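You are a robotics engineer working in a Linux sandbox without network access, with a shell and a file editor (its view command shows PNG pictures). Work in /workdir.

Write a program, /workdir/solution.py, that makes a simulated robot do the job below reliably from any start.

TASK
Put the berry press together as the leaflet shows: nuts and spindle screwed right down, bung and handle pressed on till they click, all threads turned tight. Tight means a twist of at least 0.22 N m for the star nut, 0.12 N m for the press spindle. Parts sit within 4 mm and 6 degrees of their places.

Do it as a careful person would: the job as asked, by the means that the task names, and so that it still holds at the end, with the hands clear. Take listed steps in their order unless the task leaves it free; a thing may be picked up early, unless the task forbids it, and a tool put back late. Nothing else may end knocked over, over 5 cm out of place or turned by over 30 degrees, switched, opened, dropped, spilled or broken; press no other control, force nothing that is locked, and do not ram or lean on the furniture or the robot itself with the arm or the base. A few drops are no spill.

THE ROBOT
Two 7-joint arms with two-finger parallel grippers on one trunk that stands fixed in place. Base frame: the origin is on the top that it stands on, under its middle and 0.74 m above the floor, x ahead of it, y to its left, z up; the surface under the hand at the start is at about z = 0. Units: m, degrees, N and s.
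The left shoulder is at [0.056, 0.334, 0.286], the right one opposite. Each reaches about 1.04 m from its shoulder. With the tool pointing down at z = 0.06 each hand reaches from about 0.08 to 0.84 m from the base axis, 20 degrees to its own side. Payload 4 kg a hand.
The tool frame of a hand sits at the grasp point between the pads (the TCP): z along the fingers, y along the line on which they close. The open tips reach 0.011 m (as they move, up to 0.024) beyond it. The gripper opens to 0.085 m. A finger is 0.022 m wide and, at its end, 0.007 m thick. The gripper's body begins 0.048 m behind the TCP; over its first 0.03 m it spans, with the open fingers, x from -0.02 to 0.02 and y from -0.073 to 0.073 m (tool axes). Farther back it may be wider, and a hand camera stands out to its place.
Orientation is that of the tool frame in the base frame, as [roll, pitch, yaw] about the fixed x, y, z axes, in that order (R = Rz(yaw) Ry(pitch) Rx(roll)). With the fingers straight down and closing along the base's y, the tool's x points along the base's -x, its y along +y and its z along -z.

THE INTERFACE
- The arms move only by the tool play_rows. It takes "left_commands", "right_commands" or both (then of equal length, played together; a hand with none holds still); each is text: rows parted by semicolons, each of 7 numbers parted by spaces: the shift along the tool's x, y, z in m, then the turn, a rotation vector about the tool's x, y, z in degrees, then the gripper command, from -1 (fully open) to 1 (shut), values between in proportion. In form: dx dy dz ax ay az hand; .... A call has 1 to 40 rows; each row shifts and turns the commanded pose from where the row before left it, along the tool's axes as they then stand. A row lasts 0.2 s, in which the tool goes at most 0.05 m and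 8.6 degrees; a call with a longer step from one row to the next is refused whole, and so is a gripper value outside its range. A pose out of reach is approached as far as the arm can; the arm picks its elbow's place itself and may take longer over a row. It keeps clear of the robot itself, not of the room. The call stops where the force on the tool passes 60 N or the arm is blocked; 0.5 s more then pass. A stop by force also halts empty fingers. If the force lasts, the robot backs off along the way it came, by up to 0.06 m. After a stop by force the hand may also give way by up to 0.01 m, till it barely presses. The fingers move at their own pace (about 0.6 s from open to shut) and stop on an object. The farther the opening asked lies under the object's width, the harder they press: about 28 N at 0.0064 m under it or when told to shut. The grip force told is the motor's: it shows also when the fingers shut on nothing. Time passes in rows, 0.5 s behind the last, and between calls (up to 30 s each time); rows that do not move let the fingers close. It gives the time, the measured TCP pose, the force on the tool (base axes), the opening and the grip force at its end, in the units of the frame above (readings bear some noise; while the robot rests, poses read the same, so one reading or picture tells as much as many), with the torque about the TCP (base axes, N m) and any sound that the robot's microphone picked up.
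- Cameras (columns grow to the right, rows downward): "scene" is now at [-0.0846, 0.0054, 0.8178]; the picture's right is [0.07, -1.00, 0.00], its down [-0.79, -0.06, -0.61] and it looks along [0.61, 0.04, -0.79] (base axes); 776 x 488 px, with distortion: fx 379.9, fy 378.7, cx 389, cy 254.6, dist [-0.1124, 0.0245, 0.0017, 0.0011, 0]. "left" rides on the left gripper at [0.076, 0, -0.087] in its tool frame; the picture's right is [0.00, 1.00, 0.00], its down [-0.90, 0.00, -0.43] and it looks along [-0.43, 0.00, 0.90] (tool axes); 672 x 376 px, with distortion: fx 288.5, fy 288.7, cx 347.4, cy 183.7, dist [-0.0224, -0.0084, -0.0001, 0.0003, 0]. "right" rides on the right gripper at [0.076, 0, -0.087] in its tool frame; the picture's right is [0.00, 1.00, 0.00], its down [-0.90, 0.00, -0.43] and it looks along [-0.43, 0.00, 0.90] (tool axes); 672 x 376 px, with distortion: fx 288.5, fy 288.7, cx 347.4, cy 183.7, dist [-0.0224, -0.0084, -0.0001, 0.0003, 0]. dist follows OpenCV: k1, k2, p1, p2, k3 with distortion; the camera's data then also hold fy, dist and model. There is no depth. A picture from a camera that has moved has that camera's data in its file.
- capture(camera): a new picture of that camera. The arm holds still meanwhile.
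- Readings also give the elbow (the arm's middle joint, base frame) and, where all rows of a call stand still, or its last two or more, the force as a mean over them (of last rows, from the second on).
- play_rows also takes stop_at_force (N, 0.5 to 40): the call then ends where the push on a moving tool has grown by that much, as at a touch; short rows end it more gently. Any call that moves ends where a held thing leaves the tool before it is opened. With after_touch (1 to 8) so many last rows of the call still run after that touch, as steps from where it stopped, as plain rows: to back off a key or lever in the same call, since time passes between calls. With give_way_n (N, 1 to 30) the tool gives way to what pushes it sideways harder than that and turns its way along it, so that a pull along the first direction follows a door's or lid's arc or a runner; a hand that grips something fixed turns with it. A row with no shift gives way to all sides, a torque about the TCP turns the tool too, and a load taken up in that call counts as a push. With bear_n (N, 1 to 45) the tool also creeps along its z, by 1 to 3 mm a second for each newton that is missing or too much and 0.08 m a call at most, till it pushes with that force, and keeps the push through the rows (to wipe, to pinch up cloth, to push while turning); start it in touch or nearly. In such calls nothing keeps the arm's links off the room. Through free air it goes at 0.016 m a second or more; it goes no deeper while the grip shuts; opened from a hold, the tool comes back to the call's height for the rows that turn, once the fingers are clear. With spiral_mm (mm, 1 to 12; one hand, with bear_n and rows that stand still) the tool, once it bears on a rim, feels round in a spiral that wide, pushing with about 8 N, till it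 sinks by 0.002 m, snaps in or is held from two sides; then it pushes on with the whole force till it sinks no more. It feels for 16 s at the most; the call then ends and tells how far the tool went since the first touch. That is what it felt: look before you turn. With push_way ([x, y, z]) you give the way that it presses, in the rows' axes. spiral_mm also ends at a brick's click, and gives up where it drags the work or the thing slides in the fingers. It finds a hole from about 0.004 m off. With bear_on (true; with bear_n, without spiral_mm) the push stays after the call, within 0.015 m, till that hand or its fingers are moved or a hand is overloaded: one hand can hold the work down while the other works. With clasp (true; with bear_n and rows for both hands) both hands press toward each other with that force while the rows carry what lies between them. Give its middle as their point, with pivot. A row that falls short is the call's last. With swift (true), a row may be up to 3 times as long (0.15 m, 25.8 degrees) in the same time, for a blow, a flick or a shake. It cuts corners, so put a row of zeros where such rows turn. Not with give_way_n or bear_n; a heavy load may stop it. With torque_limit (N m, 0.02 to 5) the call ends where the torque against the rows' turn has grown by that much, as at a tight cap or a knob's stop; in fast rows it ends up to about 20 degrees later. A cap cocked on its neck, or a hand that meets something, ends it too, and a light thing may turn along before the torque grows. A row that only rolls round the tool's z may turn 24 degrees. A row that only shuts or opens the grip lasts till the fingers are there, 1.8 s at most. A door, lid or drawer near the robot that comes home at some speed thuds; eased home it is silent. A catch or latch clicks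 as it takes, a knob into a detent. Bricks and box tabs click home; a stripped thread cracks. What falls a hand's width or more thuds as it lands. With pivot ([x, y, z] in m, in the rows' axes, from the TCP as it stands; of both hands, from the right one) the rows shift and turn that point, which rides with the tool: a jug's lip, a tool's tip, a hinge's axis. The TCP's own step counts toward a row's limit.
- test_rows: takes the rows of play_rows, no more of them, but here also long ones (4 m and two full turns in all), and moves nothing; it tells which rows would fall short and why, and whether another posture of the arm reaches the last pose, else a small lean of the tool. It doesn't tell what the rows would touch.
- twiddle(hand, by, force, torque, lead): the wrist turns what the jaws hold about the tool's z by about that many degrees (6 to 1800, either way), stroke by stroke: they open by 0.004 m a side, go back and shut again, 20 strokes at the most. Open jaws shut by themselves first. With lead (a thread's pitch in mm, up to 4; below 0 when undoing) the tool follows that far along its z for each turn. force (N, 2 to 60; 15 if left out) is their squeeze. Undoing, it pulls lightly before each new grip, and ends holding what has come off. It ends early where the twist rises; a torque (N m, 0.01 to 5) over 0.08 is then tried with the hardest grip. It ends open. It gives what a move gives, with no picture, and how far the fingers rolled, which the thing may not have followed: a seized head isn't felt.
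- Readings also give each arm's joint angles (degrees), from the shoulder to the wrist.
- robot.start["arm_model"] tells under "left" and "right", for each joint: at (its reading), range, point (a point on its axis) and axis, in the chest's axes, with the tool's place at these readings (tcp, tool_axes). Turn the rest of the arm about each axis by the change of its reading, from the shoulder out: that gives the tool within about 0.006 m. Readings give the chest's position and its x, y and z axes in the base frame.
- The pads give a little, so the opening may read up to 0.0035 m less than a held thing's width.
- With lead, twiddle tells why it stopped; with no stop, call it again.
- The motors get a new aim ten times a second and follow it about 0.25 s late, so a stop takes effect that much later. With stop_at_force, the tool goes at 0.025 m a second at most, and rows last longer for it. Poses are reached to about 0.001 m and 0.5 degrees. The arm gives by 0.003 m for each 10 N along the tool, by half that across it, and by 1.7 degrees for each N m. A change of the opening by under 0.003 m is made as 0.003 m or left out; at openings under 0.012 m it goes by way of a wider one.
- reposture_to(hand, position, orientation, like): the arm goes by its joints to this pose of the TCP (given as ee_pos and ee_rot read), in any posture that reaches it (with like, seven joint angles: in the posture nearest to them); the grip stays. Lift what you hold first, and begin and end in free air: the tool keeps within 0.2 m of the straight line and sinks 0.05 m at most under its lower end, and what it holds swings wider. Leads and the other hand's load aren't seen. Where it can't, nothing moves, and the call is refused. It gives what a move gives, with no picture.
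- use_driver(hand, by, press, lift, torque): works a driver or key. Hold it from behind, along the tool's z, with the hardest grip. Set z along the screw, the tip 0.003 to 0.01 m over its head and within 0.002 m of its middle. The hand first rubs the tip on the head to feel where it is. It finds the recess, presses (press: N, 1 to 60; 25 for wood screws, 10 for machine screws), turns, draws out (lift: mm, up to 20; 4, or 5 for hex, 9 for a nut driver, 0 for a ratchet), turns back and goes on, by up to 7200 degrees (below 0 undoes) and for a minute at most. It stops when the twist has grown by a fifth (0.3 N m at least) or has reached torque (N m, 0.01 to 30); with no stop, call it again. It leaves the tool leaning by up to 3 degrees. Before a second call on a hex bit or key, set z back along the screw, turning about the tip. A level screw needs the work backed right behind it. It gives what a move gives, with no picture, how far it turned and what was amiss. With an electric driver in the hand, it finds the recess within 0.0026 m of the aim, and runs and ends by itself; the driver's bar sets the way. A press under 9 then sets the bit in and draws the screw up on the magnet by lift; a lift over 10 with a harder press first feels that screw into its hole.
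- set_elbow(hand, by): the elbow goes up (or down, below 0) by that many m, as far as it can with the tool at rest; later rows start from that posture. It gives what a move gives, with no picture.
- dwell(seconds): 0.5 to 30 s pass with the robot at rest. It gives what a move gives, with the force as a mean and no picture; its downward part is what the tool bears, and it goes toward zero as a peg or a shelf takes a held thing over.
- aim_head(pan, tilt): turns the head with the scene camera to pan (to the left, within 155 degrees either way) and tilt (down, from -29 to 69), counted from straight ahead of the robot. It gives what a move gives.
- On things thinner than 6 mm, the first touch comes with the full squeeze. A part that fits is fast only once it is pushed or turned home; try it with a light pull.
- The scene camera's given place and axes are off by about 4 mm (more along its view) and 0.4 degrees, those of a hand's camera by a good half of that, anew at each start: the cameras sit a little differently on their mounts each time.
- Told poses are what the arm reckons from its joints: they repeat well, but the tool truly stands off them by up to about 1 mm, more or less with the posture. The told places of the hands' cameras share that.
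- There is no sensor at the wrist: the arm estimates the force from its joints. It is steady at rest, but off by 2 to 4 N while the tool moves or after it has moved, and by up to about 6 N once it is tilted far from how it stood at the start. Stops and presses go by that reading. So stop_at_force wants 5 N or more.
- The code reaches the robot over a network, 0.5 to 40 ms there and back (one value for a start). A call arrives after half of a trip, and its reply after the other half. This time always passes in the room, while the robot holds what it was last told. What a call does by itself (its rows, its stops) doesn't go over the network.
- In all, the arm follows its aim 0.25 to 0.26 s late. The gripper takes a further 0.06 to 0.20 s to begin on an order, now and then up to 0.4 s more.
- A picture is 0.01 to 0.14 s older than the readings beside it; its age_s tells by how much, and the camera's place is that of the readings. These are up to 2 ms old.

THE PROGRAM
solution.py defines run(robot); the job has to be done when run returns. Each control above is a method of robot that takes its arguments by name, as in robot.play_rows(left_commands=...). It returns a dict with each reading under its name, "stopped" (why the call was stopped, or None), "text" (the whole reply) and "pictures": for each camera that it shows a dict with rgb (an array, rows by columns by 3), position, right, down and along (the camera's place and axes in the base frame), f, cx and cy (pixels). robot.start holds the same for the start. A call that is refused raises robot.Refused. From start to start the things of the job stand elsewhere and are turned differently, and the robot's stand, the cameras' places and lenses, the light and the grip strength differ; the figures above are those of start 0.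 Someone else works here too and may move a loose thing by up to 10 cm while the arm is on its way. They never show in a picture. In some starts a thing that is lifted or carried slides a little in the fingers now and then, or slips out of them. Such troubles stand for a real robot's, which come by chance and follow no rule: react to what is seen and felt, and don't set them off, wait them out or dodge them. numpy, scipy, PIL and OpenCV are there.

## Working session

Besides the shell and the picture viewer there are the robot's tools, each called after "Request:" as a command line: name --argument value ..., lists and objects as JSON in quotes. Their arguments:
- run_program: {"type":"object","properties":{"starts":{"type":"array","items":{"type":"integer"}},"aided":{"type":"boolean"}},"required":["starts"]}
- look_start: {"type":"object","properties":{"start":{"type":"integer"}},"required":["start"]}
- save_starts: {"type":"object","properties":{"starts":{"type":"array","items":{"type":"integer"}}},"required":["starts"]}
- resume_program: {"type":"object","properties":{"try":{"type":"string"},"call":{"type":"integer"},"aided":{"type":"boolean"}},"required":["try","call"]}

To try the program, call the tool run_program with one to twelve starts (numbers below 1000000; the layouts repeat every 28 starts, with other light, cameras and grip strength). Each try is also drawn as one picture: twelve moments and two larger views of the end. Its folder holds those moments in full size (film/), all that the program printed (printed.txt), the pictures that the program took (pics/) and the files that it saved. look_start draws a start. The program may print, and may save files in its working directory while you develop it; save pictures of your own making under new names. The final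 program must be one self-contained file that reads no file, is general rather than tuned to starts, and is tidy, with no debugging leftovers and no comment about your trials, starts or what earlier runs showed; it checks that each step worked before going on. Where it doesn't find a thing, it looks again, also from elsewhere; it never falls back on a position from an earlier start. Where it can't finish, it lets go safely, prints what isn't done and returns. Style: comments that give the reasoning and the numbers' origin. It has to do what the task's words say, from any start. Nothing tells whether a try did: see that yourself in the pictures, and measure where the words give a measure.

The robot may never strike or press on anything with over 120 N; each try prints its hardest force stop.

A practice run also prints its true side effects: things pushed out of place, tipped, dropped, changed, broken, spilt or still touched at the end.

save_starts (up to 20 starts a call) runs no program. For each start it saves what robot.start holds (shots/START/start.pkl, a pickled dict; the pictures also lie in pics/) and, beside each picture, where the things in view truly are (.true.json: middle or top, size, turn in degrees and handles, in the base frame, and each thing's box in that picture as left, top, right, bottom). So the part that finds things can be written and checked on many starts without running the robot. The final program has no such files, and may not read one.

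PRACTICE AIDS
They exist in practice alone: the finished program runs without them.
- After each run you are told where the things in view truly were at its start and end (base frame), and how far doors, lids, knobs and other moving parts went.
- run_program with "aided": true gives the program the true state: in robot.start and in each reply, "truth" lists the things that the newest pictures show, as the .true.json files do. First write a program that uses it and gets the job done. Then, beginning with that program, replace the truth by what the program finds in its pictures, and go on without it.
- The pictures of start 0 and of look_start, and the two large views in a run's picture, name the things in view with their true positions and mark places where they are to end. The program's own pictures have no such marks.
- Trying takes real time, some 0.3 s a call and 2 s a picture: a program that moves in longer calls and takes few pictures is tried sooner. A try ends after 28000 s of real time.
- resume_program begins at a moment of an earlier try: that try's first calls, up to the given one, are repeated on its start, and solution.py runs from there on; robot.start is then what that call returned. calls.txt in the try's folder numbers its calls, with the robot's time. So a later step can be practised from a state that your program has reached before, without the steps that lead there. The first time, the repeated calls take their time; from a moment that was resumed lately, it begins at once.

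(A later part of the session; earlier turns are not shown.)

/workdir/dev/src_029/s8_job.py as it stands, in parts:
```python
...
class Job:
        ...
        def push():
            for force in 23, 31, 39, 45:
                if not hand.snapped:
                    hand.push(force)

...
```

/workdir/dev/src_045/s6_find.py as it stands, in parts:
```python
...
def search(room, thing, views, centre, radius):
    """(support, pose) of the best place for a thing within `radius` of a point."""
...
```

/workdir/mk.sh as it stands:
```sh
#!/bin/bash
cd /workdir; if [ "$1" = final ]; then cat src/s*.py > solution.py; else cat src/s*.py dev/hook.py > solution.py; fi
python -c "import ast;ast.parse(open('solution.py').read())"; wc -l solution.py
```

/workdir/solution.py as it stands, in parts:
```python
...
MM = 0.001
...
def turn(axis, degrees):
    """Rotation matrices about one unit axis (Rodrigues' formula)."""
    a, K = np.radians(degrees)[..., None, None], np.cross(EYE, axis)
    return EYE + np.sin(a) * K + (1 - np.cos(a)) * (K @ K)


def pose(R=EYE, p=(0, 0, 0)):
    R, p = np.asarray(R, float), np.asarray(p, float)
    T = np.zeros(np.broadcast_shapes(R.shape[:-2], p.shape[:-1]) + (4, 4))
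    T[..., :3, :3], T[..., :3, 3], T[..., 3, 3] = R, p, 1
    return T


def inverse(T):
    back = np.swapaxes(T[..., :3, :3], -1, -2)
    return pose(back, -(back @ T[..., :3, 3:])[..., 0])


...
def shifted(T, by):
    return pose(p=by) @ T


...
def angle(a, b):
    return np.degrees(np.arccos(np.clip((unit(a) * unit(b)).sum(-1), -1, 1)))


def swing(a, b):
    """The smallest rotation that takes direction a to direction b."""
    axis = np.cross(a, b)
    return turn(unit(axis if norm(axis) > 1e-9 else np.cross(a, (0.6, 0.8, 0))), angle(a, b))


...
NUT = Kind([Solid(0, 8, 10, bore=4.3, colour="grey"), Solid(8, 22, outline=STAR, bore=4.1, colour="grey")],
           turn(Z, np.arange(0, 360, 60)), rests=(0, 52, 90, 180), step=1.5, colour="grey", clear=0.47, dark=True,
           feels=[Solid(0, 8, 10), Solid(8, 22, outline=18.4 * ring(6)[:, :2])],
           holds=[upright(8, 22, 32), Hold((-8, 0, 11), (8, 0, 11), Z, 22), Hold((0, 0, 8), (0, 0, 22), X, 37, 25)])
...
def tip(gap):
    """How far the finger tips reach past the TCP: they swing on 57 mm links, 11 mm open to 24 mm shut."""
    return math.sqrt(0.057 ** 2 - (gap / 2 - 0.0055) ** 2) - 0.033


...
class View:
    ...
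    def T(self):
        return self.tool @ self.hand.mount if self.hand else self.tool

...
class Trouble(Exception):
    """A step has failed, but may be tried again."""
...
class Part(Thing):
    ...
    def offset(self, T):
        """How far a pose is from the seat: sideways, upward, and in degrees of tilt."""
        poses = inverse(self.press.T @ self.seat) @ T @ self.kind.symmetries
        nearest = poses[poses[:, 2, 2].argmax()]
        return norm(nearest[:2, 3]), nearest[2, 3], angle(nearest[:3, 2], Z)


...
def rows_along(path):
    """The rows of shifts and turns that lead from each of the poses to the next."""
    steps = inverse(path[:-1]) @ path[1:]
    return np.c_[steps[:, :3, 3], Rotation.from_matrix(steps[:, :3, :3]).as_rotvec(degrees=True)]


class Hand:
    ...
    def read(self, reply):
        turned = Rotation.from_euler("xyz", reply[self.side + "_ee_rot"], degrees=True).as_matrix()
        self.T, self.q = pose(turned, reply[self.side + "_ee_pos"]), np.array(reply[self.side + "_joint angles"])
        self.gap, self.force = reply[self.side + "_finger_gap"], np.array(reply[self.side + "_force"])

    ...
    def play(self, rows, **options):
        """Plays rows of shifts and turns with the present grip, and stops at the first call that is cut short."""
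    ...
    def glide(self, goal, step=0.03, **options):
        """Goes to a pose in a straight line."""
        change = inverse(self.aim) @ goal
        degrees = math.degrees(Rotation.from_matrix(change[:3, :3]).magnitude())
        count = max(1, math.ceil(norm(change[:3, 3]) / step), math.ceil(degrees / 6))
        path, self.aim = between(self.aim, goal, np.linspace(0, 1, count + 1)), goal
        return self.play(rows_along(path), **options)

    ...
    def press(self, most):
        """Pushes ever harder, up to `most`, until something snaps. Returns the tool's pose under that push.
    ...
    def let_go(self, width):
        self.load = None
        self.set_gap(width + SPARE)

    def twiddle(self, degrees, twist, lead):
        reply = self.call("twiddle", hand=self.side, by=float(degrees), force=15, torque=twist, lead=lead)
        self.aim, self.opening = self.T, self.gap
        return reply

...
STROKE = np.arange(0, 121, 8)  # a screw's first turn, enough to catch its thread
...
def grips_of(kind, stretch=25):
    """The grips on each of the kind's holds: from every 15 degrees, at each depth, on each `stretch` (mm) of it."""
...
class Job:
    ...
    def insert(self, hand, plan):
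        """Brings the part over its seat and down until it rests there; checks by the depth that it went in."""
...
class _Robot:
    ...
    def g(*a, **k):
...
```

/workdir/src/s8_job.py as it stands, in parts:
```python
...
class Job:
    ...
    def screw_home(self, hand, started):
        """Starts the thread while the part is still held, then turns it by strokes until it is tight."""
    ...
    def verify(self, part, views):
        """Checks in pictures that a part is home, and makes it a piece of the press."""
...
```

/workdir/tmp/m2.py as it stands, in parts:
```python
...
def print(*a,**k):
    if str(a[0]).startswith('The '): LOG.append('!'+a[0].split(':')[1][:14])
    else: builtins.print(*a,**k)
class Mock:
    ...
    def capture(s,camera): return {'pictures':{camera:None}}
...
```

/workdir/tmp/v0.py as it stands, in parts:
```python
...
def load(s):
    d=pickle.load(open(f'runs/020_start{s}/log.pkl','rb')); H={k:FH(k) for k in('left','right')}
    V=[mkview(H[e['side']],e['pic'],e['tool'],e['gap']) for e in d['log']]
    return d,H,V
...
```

```bash
cd /workdir && python - <<'E'
import glob,re,collections
n=collections.Counter();lost=collections.Counter();slid=collections.Counter();where=collections.defaultdict(list)
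for f in sorted(glob.glob('runs/0[2-4]*_start*/log.txt')):
    if int(f[5:8]) in (38,39): continue
    part=key=None
    for l in open(f):
        m=re.search(r'ATTEMPT (.*)',l)
        if m: part=m.group(1)
        m=re.search(r'closed \w+ [\d.]+ of (\d+)',l)
        if m: key=(part,int(m.group(1))); n[key]+=1
        if 'has left the fingers' in l and key: lost[key]+=1; where[key].append(f[5:-8])
        if 'has slid' in l and key: slid[key]+=1
for k in sorted(n): print(k,n[k],'lost',lost[k],'slid',slid[k], where[k] if k==('bung',36) else '')
E
```

```text
('basket', 10) 78 lost 0 slid 0 
('bung', 12) 86 lost 3 slid 11 
('bung', 16) 105 lost 0 slid 4 
('bung', 36) 32 lost 3 slid 0 ['026_start7', '045_start1234', '045_start1234']
('drain plate', 22) 78 lost 0 slid 0 
('handle', 16) 20 lost 0 slid 13 
('handle', 24) 115 lost 3 slid 0 
('ram', 24) 84 lost 6 slid 4 
('sleeve', 19) 167 lost 1 slid 2 
('spindle', 12) 54 lost 0 slid 7 
('spindle', 29) 105 lost 1 slid 4 
('star nut', 22) 2 lost 0 slid 2 
('star nut', 32) 199 lost 1 slid 10 
('star nut', 36) 13 lost 0 slid 0 
('star nut', 37) 13 lost 0 slid 1 
('yoke', 30) 80 lost 2 slid 1 
```

```bash
cd /workdir && ./mk.sh final && cp solution.py dev/final_046.py && grep -c -i -E "truth|pickle|imwrite|_log|hook" solution.py; md5sum solution.py; python -c "print([s%28 for s in (2017,2047,2077,2107,2137,2167,2197,2227,2257,2287,2316,2350)])"
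```

```text
1964 solution.py
0
c3046486f47f3e8bacad602d92a1ad29  solution.py
[1, 3, 5, 7, 9, 11, 13, 15, 17, 19, 20, 26]
```

Request:
run_program --starts '[2017,2047,2077,2107,2137,2167]' --aided false

```text
start 2017: the program ran to its end; ended at 1495 s after 522 calls; force stops 0; side effects: none; picture: runs/046_start2017/film.png
truly, at the start (base frame, m): berry press base middle [0.529, 0.066, 0.089], turned 144.0 degrees; drain plate middle [0.464, -0.169, 0.024], turned 179.0 degrees; press basket middle [0.309, -0.217, 0.052], turned -47.0 degrees; wooden ram middle [0.278, -0.044, 0.055], turned 159.0 degrees; press yoke middle [0.728, 0.254, 0.02], turned 47.0 degrees; spacer sleeve middle [0.601, 0.269, 0.075], turned 45.0 degrees; spacer sleeve middle [0.651, 0.318, 0.075], turned 45.0 degrees; star nut middle [0.742, 0.127, 0.02], turned 45.0 degrees; star nut middle [0.785, 0.228, 0.02], turned -9.0 degrees; press spindle middle [0.75, 0.415, 0.021], turned -88.0 degrees; press handle middle [0.833, 0.359, 0.021], turned 135.0 degrees; outlet bung middle [0.85, 0.199, 0.018], turned 20.0 degrees; berry press leaflet middle [0.378, 0.297, 0.133], turned 48.0 degrees; press parts board middle [0.333, -0.138, 0.005], turned 43.0 degrees; citrus press lever middle [0.772, 0.786, 0.386], turned to 80.0 degrees (shut 80.0, open 0.0); press fittings board middle [0.75, 0.276, 0.02], turned 45.0 degrees
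truly, at the end (base frame, m): berry press base middle [0.529, 0.066, 0.089], turned 144.0 degrees; drain plate middle [0.519, 0.05, 0.037], turned 178.0 degrees; press basket middle [0.519, 0.05, 0.071], turned -44.0 degrees; wooden ram middle [0.517, 0.05, 0.098], turned -167.0 degrees; press yoke middle [0.518, 0.051, 0.161], turned 144.0 degrees; spacer sleeve middle [0.449, 0.101, 0.084], turned 19.0 degrees; spacer sleeve middle [0.587, 0.001, 0.084], turned 15.0 degrees; star nut middle [0.587, 0.001, 0.177], turned -3.0 degrees; star nut middle [0.449, 0.101, 0.177], turned -64.0 degrees; press spindle middle [0.518, 0.051, 0.19], turned 114.0 degrees; press handle middle [0.518, 0.051, 0.234], turned 145.0 degrees; outlet bung middle [0.563, 0.113, 0.046], turned 120.0 degrees
truly, parts that move: citrus press lever turns from 80 (shut) to 0 (open) degrees: 80 at the start, 80 to 80 on the way, 80 at the end
The spindle: it doesn't lie as it was seen before.
The spindle: it has slid in the fingers.
The press is put together.

start 2047: the program ran to its end; ended at 1422 s after 519 calls; force stops 0; side effects: none; picture: runs/046_start2047/film.png
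truly, at the start (base frame, m): berry press base middle [0.517, -0.007, 0.089], turned 88.0 degrees; drain plate middle [0.593, -0.24, 0.024], turned 38.0 degrees; press basket middle [0.619, -0.397, 0.052], turned 92.0 degrees; wooden ram middle [0.44, -0.261, 0.055], turned 65.0 degrees; press yoke middle [0.497, 0.288, 0.02], turned 101.0 degrees; spacer sleeve middle [0.41, 0.194, 0.075], turned 99.0 degrees; spacer sleeve middle [0.399, 0.263, 0.075], turned 99.0 degrees; star nut middle [0.589, 0.222, 0.02], turned -32.0 degrees; star nut middle [0.62, 0.344, 0.02], turned -152.0 degrees; press spindle middle [0.367, 0.381, 0.021], turned 164.0 degrees; press handle middle [0.474, 0.434, 0.021], turned -171.0 degrees; outlet bung middle [0.56, 0.366, 0.018], turned 102.0 degrees; berry press leaflet middle [0.172, -0.037, 0.133], turned 90.0 degrees; press fittings board middle [0.492, 0.318, 0.02], turned 99.0 degrees; press parts board middle [0.485, -0.315, 0.005], turned 90.0 degrees
truly, at the end (base frame, m): berry press base middle [0.517, -0.007, 0.089], turned 88.0 degrees; drain plate middle [0.498, -0.007, 0.037], turned 65.0 degrees; press basket middle [0.498, -0.006, 0.071], turned 88.0 degrees; wooden ram middle [0.498, -0.007, 0.098], turned 91.0 degrees; press yoke middle [0.498, -0.006, 0.161], turned 88.0 degrees; spacer sleeve middle [0.495, -0.091, 0.084], turned 66.0 degrees; spacer sleeve middle [0.502, 0.079, 0.084], turned 77.0 degrees; star nut middle [0.495, -0.092, 0.177], turned -59.0 degrees; star nut middle [0.502, 0.078, 0.177], turned 115.0 degrees; press spindle middle [0.498, -0.006, 0.19], turned -175.0 degrees; press handle middle [0.498, -0.006, 0.234], turned 88.0 degrees; outlet bung middle [0.575, -0.01, 0.046],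 turned 142.0 degrees
truly, parts that move: citrus press lever turns from 80 (shut) to 0 (open) degrees: 80 at the start, 80 to 80 on the way, 80 at the end
The basket: it has slid in the fingers.
The ram: it has slid in the fingers.
The sleeve: it doesn't go in.
The sleeve: it has slid in the fingers.
The spindle: it doesn't lie as it was seen before.
The press is put together.

start 2077: the program ran to its end; ended at 1473 s after 533 calls; force stops 0; side effects: none; picture: runs/046_start2077/film.png
truly, at the start (base frame, m): berry press base middle [0.533, 0.077, 0.089], turned -22.0 degrees; drain plate middle [0.44, -0.159, 0.024], turned 141.0 degrees; press basket middle [0.333, -0.247, 0.052], turned 49.0 degrees; wooden ram middle [0.271, -0.074, 0.055], turned 124.0 degrees; press yoke middle [0.746, 0.273, 0.02], turned 45.0 degrees; spacer sleeve middle [0.619, 0.291, 0.075], turned 43.0 degrees; spacer sleeve middle [0.67, 0.339, 0.075], turned 43.0 degrees; star nut middle [0.744, 0.166, 0.02], turned 104.0 degrees; star nut middle [0.788, 0.216, 0.02], turned 42.0 degrees; press spindle middle [0.738, 0.414, 0.021], turned -30.0 degrees; press handle middle [0.854, 0.375, 0.021], turned 133.0 degrees; outlet bung middle [0.842, 0.235, 0.018], turned 104.0 degrees; berry press leaflet middle [0.29, 0.231, 0.133], turned 53.0 degrees; press parts board middle [0.336, -0.151, 0.005], turned 49.0 degrees
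truly, at the end (base frame, m): berry press base middle [0.533, 0.078, 0.089], turned -22.0 degrees; drain plate middle [0.541, 0.095, 0.037], turned 139.0 degrees; press basket middle [0.539, 0.096, 0.071], turned 57.0 degrees; wooden ram middle [0.539, 0.095, 0.098], turned 163.0 degrees; press yoke middle [0.539, 0.095, 0.161], turned -22.0 degrees; spacer sleeve middle [0.62, 0.063, 0.084], turned 10.0 degrees; spacer sleeve middle [0.461, 0.127, 0.084], turned 20.0 degrees; star nut middle [0.461, 0.126, 0.177], turned 58.0 degrees; star nut middle [0.619, 0.063, 0.177], turned 15.0 degrees; press spindle middle [0.539, 0.095, 0.19], turned 150.0 degrees; press handle middle [0.539, 0.095, 0.234], turned -22.0 degrees; outlet bung middle [0.512, 0.024, 0.046], turned 150.0 degrees
truly, parts that move: citrus press lever turns from 80 (shut) to 0 (open) degrees: 80 at the start, 80 to 80 on the way, 80 at the end
The bung: it has slid in the fingers.
The spindle: it doesn't lie as it was seen before.
The handle: it has left the fingers.
The press is put together.

start 2107: the program ran to its end; ended at 1544 s after 553 calls; force stops 0; side effects: none; picture: runs/046_start2107/film.png
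truly, at the start (base frame, m): berry press base middle [0.49, 0.108, 0.089], turned 49.0 degrees; drain plate middle [0.433, -0.136, 0.024], turned 45.0 degrees; press basket middle [0.325, -0.247, 0.052], turned -84.0 degrees; wooden ram middle [0.26, -0.1, 0.055], turned 41.0 degrees; press yoke middle [0.718, 0.274, 0.02], turned 48.0 degrees; spacer sleeve middle [0.59, 0.285, 0.075], turned 46.0 degrees; spacer sleeve middle [0.638, 0.336, 0.075], turned 46.0 degrees; star nut middle [0.755, 0.153, 0.02], turned -55.0 degrees; star nut middle [0.796, 0.231, 0.02], turned -20.0 degrees; press spindle middle [0.686, 0.359, 0.021], turned -179.0 degrees; press handle middle [0.889, 0.366, 0.02], turned -118.0 degrees; outlet bung middle [0.865, 0.225, 0.018], turned -127.0 degrees; berry press leaflet middle [0.326, 0.308, 0.133], turned 56.0 degrees; press parts board middle [0.332, -0.141, 0.005], turned 45.0 degrees
truly, at the end (base frame, m): berry press base middle [0.49, 0.108, 0.089], turned 49.0 degrees; drain plate middle [0.477, 0.119, 0.037], turned 95.0 degrees; press basket middle [0.476, 0.119, 0.071], turned 3.0 degrees; wooden ram middle [0.476, 0.119, 0.098], turned 80.0 degrees; press yoke middle [0.476, 0.119, 0.161], turned 49.0 degrees; spacer sleeve middle [0.532, 0.184, 0.084], turned 36.0 degrees; spacer sleeve middle [0.42, 0.056, 0.084], turned 18.0 degrees; star nut middle [0.532, 0.184, 0.177], turned -98.0 degrees; star nut middle [0.42, 0.056, 0.177], turned -38.0 degrees; press spindle middle [0.476, 0.119, 0.19], turned -97.0 degrees; press handle middle [0.476, 0.119, 0.234], turned 49.0 degrees; outlet bung middle [0.534, 0.069, 0.046], turned 37.0 degrees
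truly, parts that move: citrus press lever turns from 80 (shut) to 0 (open) degrees: 80 at the start, 80 to 80 on the way, 80 at the end
The bung: it doesn't lie as it was seen before.
The spindle: it doesn't lie as it was seen before.
The press is put together.

start 2137: the program ran to its end; ended at 1769 s after 638 calls; force stops 0; side effects: none; picture: runs/046_start2137/film.png
truly, at the start (base frame, m): berry press base middle [0.548, 0.062, 0.089], turned 124.0 degrees; drain plate middle [0.487, -0.179, 0.024], turned -37.0 degrees; press basket middle [0.287, -0.209, 0.052], turned 21.0 degrees; wooden ram middle [0.319, -0.046, 0.055], turned -146.0 degrees; press yoke middle [0.744, 0.256, 0.02], turned 50.0 degrees; spacer sleeve middle [0.616, 0.263, 0.075], turned 48.0 degrees; spacer sleeve middle [0.663, 0.316, 0.075], turned 48.0 degrees; star nut middle [0.766, 0.13, 0.02], turned 48.0 degrees; star nut middle [0.785, 0.221, 0.02], turned -159.0 degrees; press spindle middle [0.731, 0.402, 0.021], turned -32.0 degrees; press handle middle [0.825, 0.413, 0.021], turned 29.0 degrees; outlet bung middle [0.878, 0.292, 0.018], turned -43.0 degrees; press parts board middle [0.332, -0.141, 0.005], turned 45.0 degrees; berry press leaflet middle [0.246, 0.182, 0.133], turned 47.0 degrees
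truly, at the end (base frame, m): berry press base middle [0.548, 0.062, 0.089], turned 124.0 degrees; drain plate middle [0.533, 0.051, 0.037], turned 0.0 degrees; press basket middle [0.533, 0.051, 0.071], turned 87.0 degrees; wooden ram middle [0.533, 0.051, 0.098], turned -113.0 degrees; press yoke middle [0.533, 0.052, 0.161], turned -55.0 degrees; spacer sleeve middle [0.484, 0.122, 0.084], turned 29.0 degrees; spacer sleeve middle [0.581, -0.019, 0.084], turned 13.0 degrees; star nut middle [0.581, -0.019, 0.178], turned -174.0 degrees; star nut middle [0.485, 0.122, 0.177], turned 159.0 degrees; press spindle middle [0.533, 0.052, 0.19], turned -166.0 degrees; press handle middle [0.533, 0.052, 0.234], turned -55.0 degrees; outlet bung middle [0.596, 0.095, 0.046], turned 19.0 degrees
truly, parts that move: citrus press lever turns from 80 (shut) to 0 (open) degrees: 80 at the start, 80 to 80 on the way, 80 at the end
The bung: it has left the fingers.
The yoke: it has slid in the fingers.
The star nut: it has slid in the fingers.
The spindle: it doesn't lie as it was seen before.
The handle: it has left the fingers.
The press is put together.

start 2167: the program ran to its end; ended at 1335 s after 458 calls; force stops 0; side effects: none; picture: runs/046_start2167/film.png
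truly, at the start (base frame, m): berry press base middle [0.526, 0.045, 0.089], turned 12.0 degrees; drain plate middle [0.605, -0.18, 0.024], turned 41.0 degrees; press basket middle [0.646, -0.329, 0.052], turned -3.0 degrees; wooden ram middle [0.411, -0.306, 0.055], turned 108.0 degrees; press yoke middle [0.535, 0.295, 0.02], turned 92.0 degrees; spacer sleeve middle [0.435, 0.215, 0.075], turned 90.0 degrees; spacer sleeve middle [0.435, 0.285, 0.075], turned 90.0 degrees; star nut middle [0.691, 0.27, 0.011], turned -143.0 degrees; star nut middle [0.608, 0.305, 0.02], turned 63.0 degrees; press spindle middle [0.401, 0.391, 0.019], turned -168.0 degrees; press handle middle [0.52, 0.468, 0.021], turned -125.0 degrees; outlet bung middle [0.589, 0.358, 0.018], turned 2.0 degrees; press fittings board middle [0.535, 0.325, 0.02], turned 90.0 degrees; berry press leaflet middle [0.196, 0.048, 0.133], turned 83.0 degrees; press parts board middle [0.535, -0.263, 0.005], turned 96.0 degrees
truly, at the end (base frame, m): berry press base middle [0.526, 0.045, 0.089], turned 12.0 degrees; drain plate middle [0.523, 0.064, 0.037], turned 101.0 degrees; press basket middle [0.522, 0.063, 0.071], turned 31.0 degrees; wooden ram middle [0.523, 0.063, 0.098], turned 139.0 degrees; press yoke middle [0.522, 0.063, 0.161], turned 12.0 degrees; spacer sleeve middle [0.44, 0.046, 0.084], turned 69.0 degrees; spacer sleeve middle [0.606, 0.081, 0.084], turned 80.0 degrees; star nut middle [0.439, 0.046, 0.177], turned 169.0 degrees; star nut middle [0.606, 0.08, 0.177], turned -19.0 degrees; press spindle middle [0.522, 0.063, 0.19], turned -20.0 degrees; press handle middle [0.522, 0.063, 0.234], turned -168.0 degrees; outlet bung middle [0.538, -0.012, 0.046], turned 93.0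 degrees
truly, parts that move: citrus press lever turns from 80 (shut) to 0 (open) degrees: 80 at the start, 80 to 80 on the way, 80 at the end
The basket: the fingers have met something on their way to it.
The press is put together.
```

```bash
cd /workdir && md5sum solution.py dev/final_046.py && ls runs | tail -8 | tr '\n' ' '; echo; grep -n twiddle runs/046_start2137/calls.txt | awk '{print $1,$2}' | tr '\n' ';'; echo; echo; grep -n twiddle runs/046_start2107/calls.txt | awk '{print $1,$2}' | tr '\n' ';'; echo; ls runs/046_start2137/pics/*.png | xargs -n1 basename | sed 's/.png//' | tail -62 | tr '\n' ' '
```

```text
c3046486f47f3e8bacad602d92a1ad29  solution.py
c3046486f47f3e8bacad602d92a1ad29  dev/final_046.py
045_start1294 045_start1324 046_start2017 046_start2047 046_start2077 046_start2107 046_start2137 046_start2167 
397:397 797.8;399:399 859.1;401:401 924.8;403:403 937.1;446:446 1054.9;448:448 1130.3;450:450 1171.7;452:452 1232.1;454:454 1245.5;456:456 1258.4;528:528 1463.5;530:530 1523.0;532:532 1551.3;534:534 1563.6;

353:353 745.5;355:355 805.3;357:357 872.3;359:359 884.7;406:406 1017.0;408:408 1078.1;410:410 1136.1;412:412 1148.4;482:482 1329.5;484:484 1388.4;486:486 1426.3;488:488 1438.3;
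329_left 333_left 339_left 343_left 346_left 355_left 360_left 367_left 371_left 376_right 382_left 386_left 389_left 397_left 401_left 407_left 412_left 419_left 425_left 430_left 433_left 454_left 458_left 464_left 468_left 474_right 479_left 484_left 487_left 511_left 516_left 519_left 522_left 526_left 529_left 533_left 537_left 543_left 548_left 555_right 557_left 565_right 571_right 574_right 593_right 600_left 606_left 610_left 617_left 623_left 629_left 632_left 635_left 640_left 646_left 651_left 658_right 660_left 669_right 675_right 678_right 693_right 
```

```bash
cd /workdir && sed -n '/ATTEMPT star nut/,/ATTEMPT spindle/p' runs/045_start1324/log.txt | grep -E "twiddle|DONE|seated|inserted" | cut -c1-230; python - <<'E'
import pickle
R=pickle.load(open('runs/045_start1324/rec.pkl','rb'))
t=[r[2]['truth'] for r in R if not isinstance(r[2],str) and r[2].get('truth')][-1]
print([x for x in t if 'nut' in x['name']])
E
```

```text
[   620 #325 c 135]   inserted off 0.9 -0.6 0.2 cost 53
[   687 #330 c 135]     twiddle {'hand': 'left', 'by': 720.0, 'force': 15, 'torque': 0.36, 'lead': 1.5} ['fingers rolled: 720.0'] p [548.6 176.3 195.4] F [0.9 0.1 1.2] gap 47.6
[   747 #332 c 135]     twiddle {'hand': 'left', 'by': 720.0, 'force': 15, 'torque': 0.36, 'lead': 1.5} ['fingers rolled: 720.0'] p [549.  175.9 194.4] F [ 0.2 -0.9  2. ] gap 48.0
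[   803 #334 c 135]     twiddle {'hand': 'left', 'by': 720.0, 'force': 15, 'torque': 0.36, 'lead': 1.5} ['fingers rolled: 582.0', 'stopped: the twist at the wrist rose to the torq'] p [547.7 175.4 192.4] F [1.7 0.4 1.1] gap 48.0
[   816 #336 c 135]     twiddle {'hand': 'left', 'by': 60.0, 'force': 15, 'torque': 0.36, 'lead': 1.5} ['fingers rolled: 1.0', 'stopped: the twist at the wrist rose to the torq'] p [555.7 177.8 191.4] F [1.2 0.7 0.9] gap 47.6
[   820 #340 c 135]   seated star nut n1 1.12 off 0.6 -1.0 0.1 mid [548.2 175.8 174.7] tilt 0 err [-0.8 -0.2 -2.3]
[   820 #340 c 135] DONE star nut
[   881 #376 c 140]   inserted off 0.6 -0.7 0.3 cost 50
[   947 #381 c 140]     twiddle {'hand': 'left', 'by': 720.0, 'force': 15, 'torque': 0.36, 'lead': 1.5} ['fingers rolled: 720.0'] p [432.6  51.5 199.4] F [ 0.1 -0.6  1. ] gap 48.0
[  1008 #383 c 140]     twiddle {'hand': 'left', 'by': 720.0, 'force': 15, 'torque': 0.36, 'lead': 1.5} ['fingers rolled: 720.0'] p [433.1  51.5 196.8] F [ 0.8 -0.9  1.4] gap 48.0
[  1074 #385 c 140]     twiddle {'hand': 'left', 'by': 720.0, 'force': 15, 'torque': 0.36, 'lead': 1.5} ['fingers rolled: 603.0', 'stopped: the twist at the wrist rose to the torq'] p [433.   51.1 194.1] F [1.4 1.1 1.7] gap 48.0
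[  1086 #387 c 140]     twiddle {'hand': 'left', 'by': 60.0, 'force': 15, 'torque': 0.36, 'lead': 1.5} ['fingers rolled: 1.0', 'stopped: the twist at the wrist rose to the torq'] p [433.1  51.6 194.7] F [ 1.8 -0.9  1.3] gap 48.0
[  1091 #391 c 141]   seated star nut n1 0.98 off 0.4 -0.9 0.1 mid [433.3  50.9 174.8] tilt 0 err [ 0.3 -0.1 -2.2]
[  1091 #391 c 141] DONE star nut
[{'name': 'star nut', 'centre': [0.433, 0.051, 0.177], 'size': [0.037, 0.032, 0.022], 'yaw': 144.0, 'tilt': 0, 'foot_top_z': [0.166, 0.188]}, {'name': 'star nut', 'centre': [0.549, 0.176, 0.177], 'size': [0.037, 0.032, 0.022], 'yaw': -44.0, 'tilt': 0, 'foot_top_z': [0.166, 0.188]}]
```

```bash
cd /workdir && sed -n 436,460p runs/046_start2137/calls.txt | tr '\n' ';'; python - <<'E'
import cv2,numpy as np
def c(n,box,s):
    im=cv2.imread(f'/workdir/runs/046_start2137/pics/{n}.png'); x,y,w,h=box
    im=(255*(im[y:y+h,x:x+w]/255.)**0.6).astype(np.uint8)
    return cv2.resize(im,(w*s,h*s),interpolation=cv2.INTER_CUBIC)
b=(230,90,224,188)
cv2.imwrite('/workdir/tmp/m.png',np.vstack([np.hstack([c('433_left',b,3),c('454_left',b,3)]),np.hstack([c('487_left',b,3),c('511_left',b,3)])]))
E
```

```text
436 989.6 s capture;437 991.2 s play_rows;438 992.2 s dwell;439 992.2 s capture;440 993.3 s play_rows;441 995.8 s play_rows;442 996.7 s play_rows;443 1000.3 s play_rows;444 1001.7 s play_rows;445 1002.8 s play_rows;446 1054.9 s twiddle;447 1056.5 s play_rows;448 1130.3 s twiddle;449 1131.6 s play_rows;450 1171.7 s twiddle;451 1172.4 s play_rows;452 1232.1 s twiddle;453 1233.8 s play_rows;454 1245.5 s twiddle;455 1246.2 s play_rows;456 1258.4 s twiddle;457 1259.3 s play_rows;458 1261.4 s play_rows;459 1262.4 s dwell;460 1262.4 s capture;
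```

View /workdir/tmp/m.png

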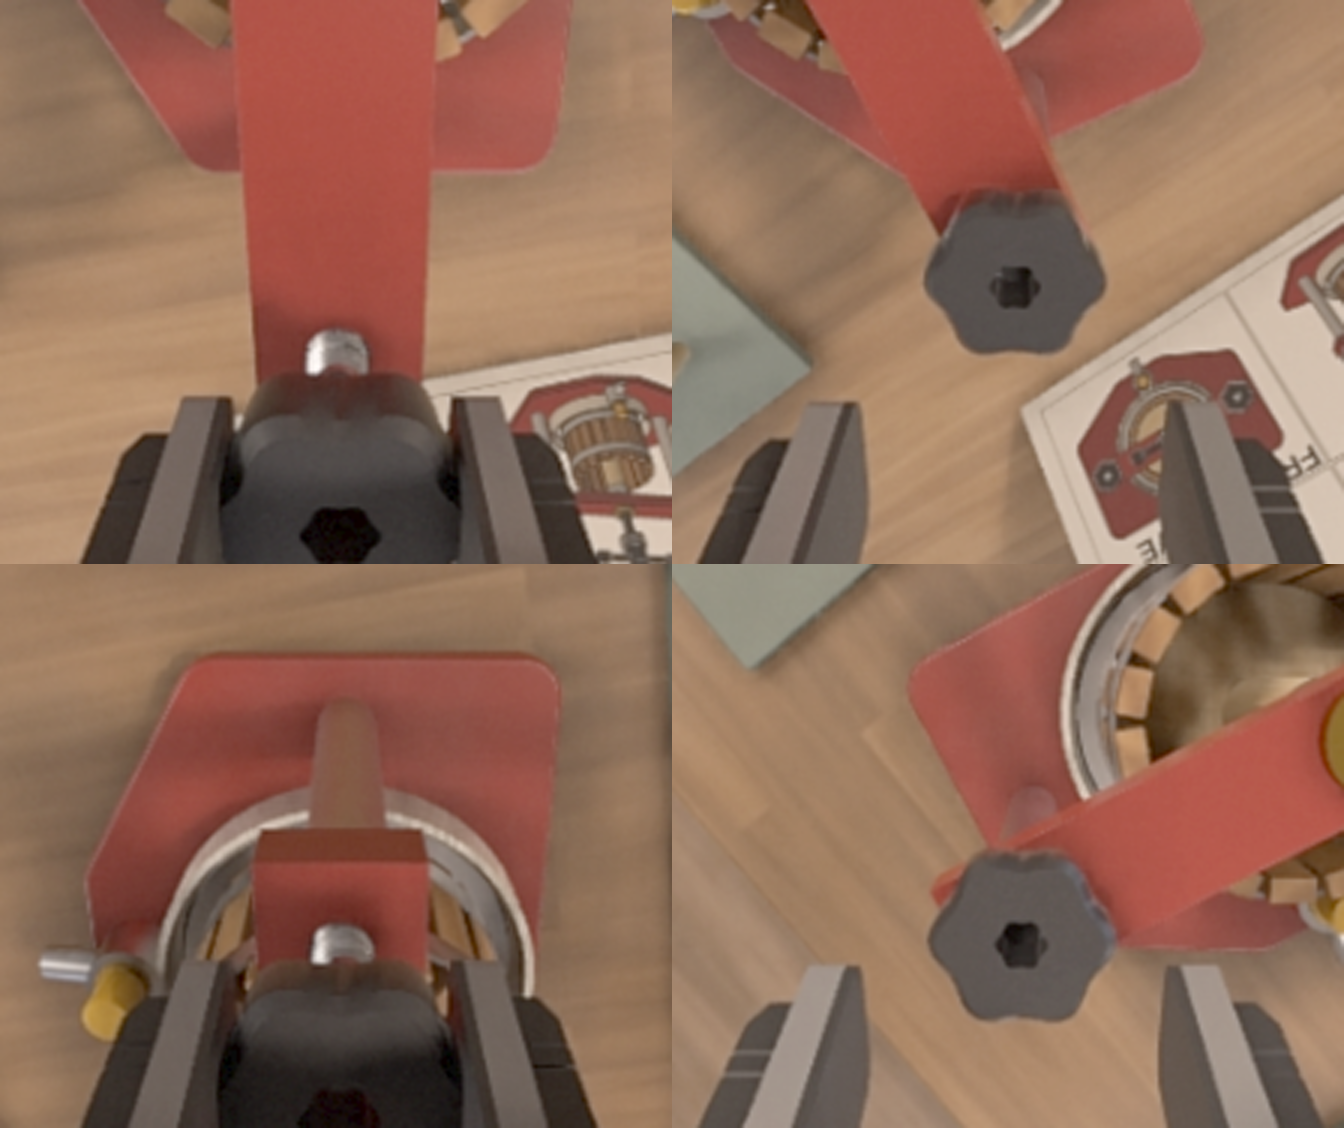

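```bash
cd /workdir && cat > tmp/probe.py <<'E'


def show(tag, r):
    keep = [l[:150] for l in r["text"].splitlines() if not l.startswith(("left_", "right_", "chest", "head pan", "clock", "truth"))]
    print(tag, np.array(r["left_ee_pos"]) * 1e3, np.array(r["left_ee_rot"]), "F", np.array(r["left_force"]), "M", r["left_ft_torque"], "gap", r["left_finger_gap"], keep[:4])


def nuts(robot):
    r = robot.capture(camera="scene")
    print("  ", [(t["name"][:6], t["centre"], t["yaw"], t["tilt"], t["foot_top_z"]) for t in r["truth"] if "nut" in t["name"] or "yoke" in t["name"]])


def run(robot):
    np.set_printoptions(linewidth=200, suppress=True, precision=1)
    show("start", robot.start); nuts(robot)
    job = Job(robot); hand = job.hands[0]; hand.opening = hand.gap
    p = hand.T[:3, 3].copy()
    for k in range(3):
        hand.glide(pose(swing(hand.T[:3, 2], -Z) @ hand.T[:3, :3], (0.581, -0.019, p[2])))
        show("twiddle", hand.twiddle(360, 0.36, 1.5)); nuts(robot)
E
cat dev/final_046.py tmp/probe.py > solution.py
```

```text
(no output)
```

Request:
resume_program --try "046_start2137" --call 456 --aided true

```text
start 2137: the program ran to its end; ended at 1322 s after 10 calls; force stops 0; side effects: none; picture: runs/047_start2137/film.png
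truly, at the start (base frame, m): berry press base middle [0.548, 0.062, 0.089], turned 124.0 degrees; drain plate middle [0.487, -0.179, 0.024], turned -37.0 degrees; press basket middle [0.287, -0.209, 0.052], turned 21.0 degrees; wooden ram middle [0.319, -0.046, 0.055], turned -146.0 degrees; press yoke middle [0.744, 0.256, 0.02], turned 50.0 degrees; spacer sleeve middle [0.616, 0.263, 0.075], turned 48.0 degrees; spacer sleeve middle [0.663, 0.316, 0.075], turned 48.0 degrees; star nut middle [0.766, 0.13, 0.02], turned 48.0 degrees; star nut middle [0.785, 0.221, 0.02], turned -159.0 degrees; press spindle middle [0.731, 0.402, 0.021], turned -32.0 degrees; press handle middle [0.825, 0.413, 0.021], turned 29.0 degrees; outlet bung middle [0.878, 0.292, 0.018], turned -43.0 degrees; press parts board middle [0.332, -0.141, 0.005], turned 45.0 degrees; berry press leaflet middle [0.246, 0.182, 0.133], turned 47.0 degrees
truly, at the end (base frame, m): berry press base middle [0.548, 0.062, 0.089], turned 124.0 degrees; drain plate middle [0.533, 0.051, 0.037], turned 0.0 degrees; press basket middle [0.533, 0.051, 0.071], turned 87.0 degrees; wooden ram middle [0.533, 0.051, 0.098], turned -113.0 degrees; press yoke middle [0.533, 0.052, 0.161], turned -55.0 degrees; spacer sleeve middle [0.484, 0.122, 0.084], turned 29.0 degrees; spacer sleeve middle [0.581, -0.019, 0.084], turned 13.0 degrees; star nut middle [0.581, -0.019, 0.177], turned -87.0 degrees; star nut middle [0.485, 0.122, 0.177], turned 159.0 degrees; press spindle middle [0.742, 0.415, 0.021], turned 44.0 degrees; press handle middle [0.825, 0.413, 0.021], turned 29.0 degrees; outlet bung middle [0.596, 0.095, 0.046], turned 19.0 degrees; press parts board middle [0.332, -0.141, 0.005], turned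 45.0 degrees; press fittings board middle [0.764, 0.279, 0.02], turned 48.0 degrees; berry press leaflet middle [0.246, 0.182, 0.133], turned 47.0 degrees
start [583.6 -17.7 192.2] [-178.3  -14.2 -173.7] F [ 0.3 -0.2 -1.6] M [0.0, 0.14, -0.04] gap 0.0479 ['fingers rolled: 8.0', 'strokes: 2', 'stopped: the twist at the wrist rose to the torque asked for']
   [('press ', [0.533, 0.052, 0.161], -55.0, 0, [0.15, 0.172]), ('star n', [0.581, -0.019, 0.178], -174.0, 0, [0.167, 0.189]), ('star n', [0.485, 0.122, 0.177], 159.0, 0, [0.166, 0.188])]
twiddle [581.2 -18.2 192.4] [-179.9    0.7  -23.6] F [ 0.4  0.  -1.5] M [0.1, 0.08, 0.08] gap 0.0479 ['fingers rolled: 247.0', 'strokes: 4', 'stopped: the twist at the wrist rose to the torque asked for']
   [('press ', [0.533, 0.052, 0.161], -55.0, 0, [0.15, 0.172]), ('star n', [0.581, -0.019, 0.177], -84.0, 0, [0.166, 0.188]), ('star n', [0.485, 0.122, 0.177], 159.0, 0, [0.166, 0.188])]
twiddle [581.7 -18.8 192.4] [180.    0.  -24.9] F [-1.  -2.  -0.5] M [0.35, -0.15, -0.05] gap 0.0479 ['fingers rolled: 0.0', 'strokes: 2', 'stopped: the twist at the wrist rose to the torque asked for']
   [('press ', [0.533, 0.052, 0.161], -55.0, 0, [0.15, 0.172]), ('star n', [0.581, -0.019, 0.177], -86.0, 0, [0.166, 0.188]), ('star n', [0.485, 0.122, 0.177], 159.0, 0, [0.166, 0.188])]
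twiddle [581.1 -18.  192.5] [-180.    -0.1  -26.5] F [ 0.2 -1.5 -1.4] M [0.37, -0.12, 0.19] gap 0.0479 ['fingers rolled: 1.0', 'strokes: 2', 'stopped: the twist at the wrist rose to the torque asked for']
   [('press ', [0.533, 0.052, 0.161], -55.0, 0, [0.15, 0.172]), ('star n', [0.581, -0.019, 0.177], -87.0, 0, [0.166, 0.188]), ('star n', [0.485, 0.122, 0.177], 159.0, 0, [0.166, 0.188])]
```

```bash
cd /workdir && cp dev/final_046.py solution.py && python - <<'E'
import json,sys,numpy as np
sys.path.insert(0,'.')
import solution as S
np.set_printoptions(suppress=True,precision=1)
for n in '419_left 425_left 430_left 433_left 454_left 458_left 464_left 468_left 474_right 479_left 484_left 487_left 511_left'.split():
    j=json.load(open(f'runs/046_start2137/pics/{n}.json'))
    C=S.pose(np.c_[j['right'],j['down'],j['along']],j['position']); T=C@S.inverse(S.MOUNT)
    print(n,'tcp',T[:3,3]*1e3,'lean',round(float(S.angle(T[:3,2],-S.Z)),1))
import cv2
def c(n,box,s):
    im=cv2.imread(f'/workdir/runs/046_start2137/pics/{n}.png'); x,y,w,h=box
    im=(255*(im[y:y+h,x:x+w]/255.)**0.6).astype(np.uint8)
    return cv2.resize(im,(w*s,h*s),interpolation=cv2.INTER_CUBIC)
b=(230,110,224,224)
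cv2.imwrite('/workdir/tmp/m.png',np.hstack([c('464_left',b,2),c('468_left',b,2),c('474_right',(230,40,224,224),2)]))
E
sed -n 404,436p runs/046_start2137/calls.txt | tr '\n' ';'
```

```text
419_left tcp [ 459.6 -100.5  108.5] lean 0.1
425_left tcp [459.  -99.4  96. ] lean 0.1
430_left tcp [486.1 119.4 226. ] lean 1.1
433_left tcp [486.  119.1 216.7] lean 2.5
454_left tcp [485.2 121.4 265.1] lean 0.2
458_left tcp [759.8 149.6 101.2] lean 14.8
464_left tcp [765.3 131.7  91.8] lean 14.5
468_left tcp [460.6 -96.  102.5] lean 15.2
474_right tcp [328.8 -51.7 221.9] lean 42.4
479_left tcp [460.6 -96.  102.6] lean 15.2
484_left tcp [583.  -21.6 232.6] lean 3.7
487_left tcp [582.9 -21.  213.8] lean 2.4
511_left tcp [583.1 -17.8 255.2] lean 14.3
404 938.0 s play_rows;405 939.9 s play_rows;406 940.9 s dwell;407 940.9 s capture;408 946.1 s play_rows;409 948.7 s reposture_to;410 949.7 s dwell;411 949.7 s capture;412 950.9 s play_rows;413 954.0 s play_rows;414 955.3 s play_rows;415 958.2 s play_rows;416 959.2 s dwell;417 959.2 s capture;418 962.0 s reposture_to;419 964.2 s reposture_to;420 965.2 s dwell;421 965.2 s capture;422 968.0 s reposture_to;423 970.3 s reposture_to;424 972.7 s reposture_to;425 973.7 s dwell;426 973.7 s capture;427 976.6 s reposture_to;428 978.8 s reposture_to;429 981.2 s reposture_to;430 982.2 s dwell;431 982.2 s capture;432 985.5 s reposture_to;433 987.9 s reposture_to;434 988.6 s play_rows;435 989.6 s dwell;436 989.6 s capture;
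```

View /workdir/tmp/m.png

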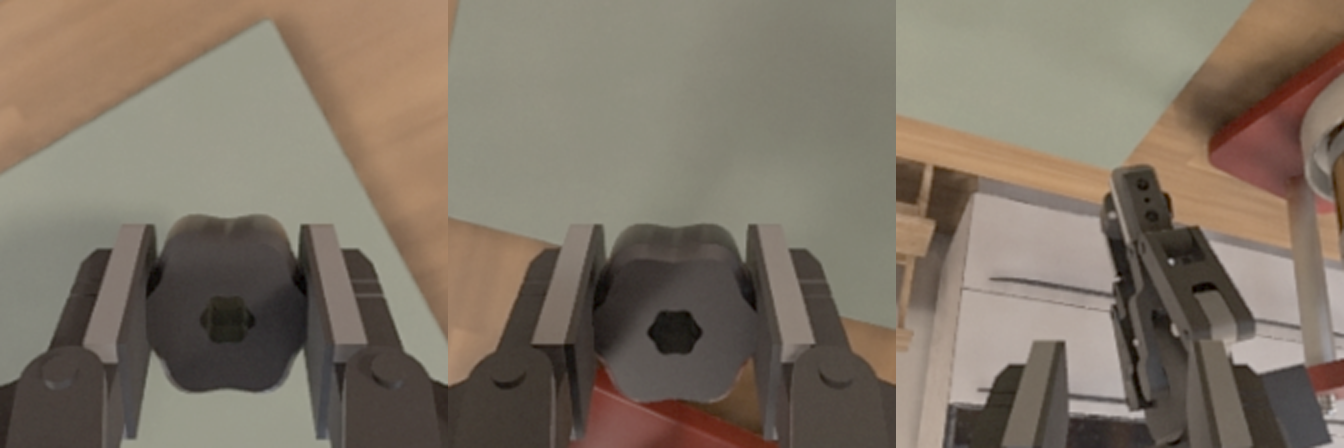

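```bash
cd /workdir && python - <<'E'
import glob,re,collections,pickle,numpy as np
from scipy.spatial.transform import Rotation
second=collections.defaultdict(list); lift=collections.defaultdict(list); lean=collections.defaultdict(list); after=collections.Counter(); tot=collections.defaultdict(list)
for f in sorted(glob.glob('runs/0[3-4]*_start*/rec.pkl')):
    if int(f[5:8]) in (38,39): continue
    R=pickle.load(open(f,'rb')); acc=0
    for i,(n,k,r) in enumerate(R):
        if n=='twiddle' and not isinstance(r,str):
            h=k['hand'];b=R[i-1][2]; rose='twist at the wrist rose' in r['text']
            z=Rotation.from_euler('xyz',b[h+'_ee_rot'],degrees=True).as_matrix()[2,2]
            l=np.degrees(np.arccos(min(1,-z))); lean[k['lead']].append(l)
            if l>3: print('lean',f,i,round(l,1))
            acc+=r['fingers rolled']
            if k['by']==60:
                after[k['lead'],rose]+=1
                if rose:
                    second[k['lead']].append(r['fingers rolled']); tot[k['lead']].append(acc); acc=0
                    lift[k['lead']].append(round(b[h+'_ee_pos'][2]*1e3-(166 if k['lead']==1.5 else 144)))
for L in second:
    print(L,'rolled at 2nd stop',sorted(collections.Counter(second[L]).items())); print('  lift',sorted(collections.Counter(lift[L]).items()))
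    print('  total',np.percentile(tot[L],[0,2,10,50,90,98,100]))
print(after)
E
grep -n "def screw_home" -A26 src/s8_job.py; grep -n "grip\.T\|grip\.contact" src/s8_job.py src/s5_hand.py | cut -c1-150
```

```text
1.5 rolled at 2nd stop [(0.0, 30), (1.0, 66), (30.0, 1)]
  lift [(26, 7), (27, 4), (28, 12), (29, 58), (30, 16)]
  total [2017.   2021.92 2026.   2053.   2172.   2177.08 2181.  ]
4 rolled at 2nd stop [(0.0, 2), (1.0, 13), (2.0, 33)]
  lift [(77, 9), (78, 2), (79, 10), (80, 10), (81, 5), (82, 11), (83, 1)]
  total [1641.   1641.94 1644.   1671.5  1681.   1690.8  1813.  ]
Counter({(1.5, True): 97, (4, True): 48})
331:    def screw_home(self, hand, started):
332-        """Starts the thread while the part is still held, then turns it by strokes until it is tight."""
333-        part, grip = hand.load, hand.grip
334-        height, turned, stops = min(part.offset(hand.T @ hand.hold)[1], part.touch), 0, 0
335-        if not started:  # the first stroke goes round the part's axis, which may lie beside the tool's
336-            hand.push(4)
337-            hand.play(rows_along(hand.hold @ pose(turn(Z, -STROKE)) @ inverse(hand.hold)), bear_n=4)
338-            height, turned = part.touch, STROKE[-1]
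339-        hand.let_go(grip.width)
340-        pitch = part.lead * MM / 360
341-        while stops < 2:  # a second stop shows that the first was no false alarm
342-            if not stops and turned > part.touch / pitch + 1080:
343-                raise Trouble("it turns without getting tight")
344-            # The hand drifts as it twiddles, so it is set on the thread's axis anew before each go.
345-            T, place = hand.T @ inverse(grip.T), (self.press.T @ part.seat)[:3, 3] + Z * max(0, height - turned * pitch)
346-            hand.glide(pose(swing(T[:3, 2], Z) @ T[:3, :3], place) @ grip.T)
347-            reply = hand.twiddle(60 if stops else 720, part.twist, part.lead)
348-            if "on nothing" in reply["text"]:
349-                raise Trouble("it is gone from between the fingers")
350-            turned += reply["fingers rolled"]
351-            stops = stops + 1 if "twist at the wrist rose" in reply["text"] else 0
352-        if turned * pitch < 0.6 * height - 0.001:
353-            hand.twiddle(-turned - 120, part.twist, -part.lead)
354-            raise Trouble("its thread has bound early")
355-
356-    def verify(self, part, views):
357-        """Checks in pictures that a part is home, and makes it a piece of the press."""
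src/s8_job.py:146:        goal = T @ grip.T
src/s8_job.py:168:        hover = backed(part.T @ grip.T, HOVER)
src/s8_job.py:206:        if angle(hold[:3, 2], before[:3, 2]) > 4 or norm(((hold - before) @ hand.grip.contact)[:3, 3]) > 0.003:
src/s8_job.py:217:        taker.travel(backed(giver.T @ giver.hold @ symmetry @ grip.T, HOVER), q)
src/s8_job.py:222:        if leeway(giver.T, width, giver.T @ giver.hold @ symmetry @ grip.T, grip.width) < 0.001:
src/s8_job.py:345:            T, place = hand.T @ inverse(grip.T), (self.press.T @ part.seat)[:3, 3] + Z * max(0, height - turned * pitch)
src/s8_job.py:346:            hand.glide(pose(swing(T[:3, 2], Z) @ T[:3, :3], place) @ grip.T)
src/s5_hand.py:269:        self.load, self.grip, self.hold, self.unsure, part.T = part, grip, inverse(grip.T), False, None
```

```bash
cd /workdir && python - <<'E'
s=open('src/s8_job.py').read()
a=s.index('    def screw_home(self, hand, started):'); b=s.index('    def verify(self, part, views):')
s=s[:a]+'''    def screw_home(self, hand, started):
        """Starts the thread while the part is still held, then turns it by strokes until it is tight."""
        part, width = hand.load, hand.grip.width
        height, turned, stopped = min(part.offset(hand.T @ hand.hold)[1], part.touch), 0, False
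        if not started:  # the first stroke goes round the part's axis, which may lie beside the tool's
            hand.push(4)
            hand.play(rows_along(hand.hold @ pose(turn(Z, -STROKE)) @ inverse(hand.hold)), bear_n=4)
            height, turned = part.touch, STROKE[-1]
        hand.let_go(width)
        # However it was held, it is turned from straight above, with the finger tips 3 mm past its head:
        # a leaning hand would bind on it, and that feels like a tight thread.
        pitch, lift = part.lead * MM / 360, (part.kind.holds[0].a[2] - 3) * MM + tip(width)
        for _ in range(8):  # twice the need: the threads are under six turns long, and one more go is the check
            # The hand drifts as it twiddles, so it is set on the thread's axis anew before each go.
            place = (self.press.T @ part.seat)[:3, 3] + Z * (lift + max(0, height - turned * pitch))
            hand.glide(pose(swing(hand.T[:3, 2], -Z) @ hand.T[:3, :3], place))
            reply = hand.twiddle(60 if stopped else 720, part.twist, part.lead)
            if "on nothing" in reply["text"]:
                raise Trouble("it is gone from between the fingers")
            turned, rose = turned + reply["fingers rolled"], "twist at the wrist rose" in reply["text"]
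            if rose and stopped and reply["fingers rolled"] < 5:  # twice at the same place, so it is no false alarm
                break
            stopped = rose
        else:
            raise Trouble("it turns without getting tight")
        if turned * pitch < 0.6 * height - 0.001:
            hand.twiddle(-turned - 120, part.twist, -part.lead)
            raise Trouble("its thread has bound early")

'''+s[b:]
open('src/s8_job.py','w').write(s)
p=open('tmp/probe.py').read()
p=p[:p.index('def run(robot):')]+'''def run(robot):
    np.set_printoptions(linewidth=200, suppress=True, precision=1)
    show("start", robot.start)
    job = Job(robot); hand = job.hands[0]; hand.opening = 0
    job.press.T = pose(turn(Z, 124.4), (0.5330, 0.0515, -0.001))
    part = job.todo[8]
    hand.load, hand.grip = part, next(g for g in grips_of(NUT) if 10 < angle(g.T[:3, 2], -Z) < 20 and abs(g.width - 0.032) < 1e-4)
    hand.hold = inverse(hand.T) @ shifted(job.press.T @ part.seat, Z * part.touch)
    f = hand.twiddle
    def tw(*a):
        r = f(*a); show("twiddle", r); return r
    hand.twiddle = tw
    job.screw_home(hand, False); nuts(robot)
'''
open('tmp/probe2.py','w').write(p)
E
./mk.sh final; awk 'length>120' src/*.py | wc -l; cat tmp/probe2.py >> solution.py
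```

```text
1968 solution.py
0
```

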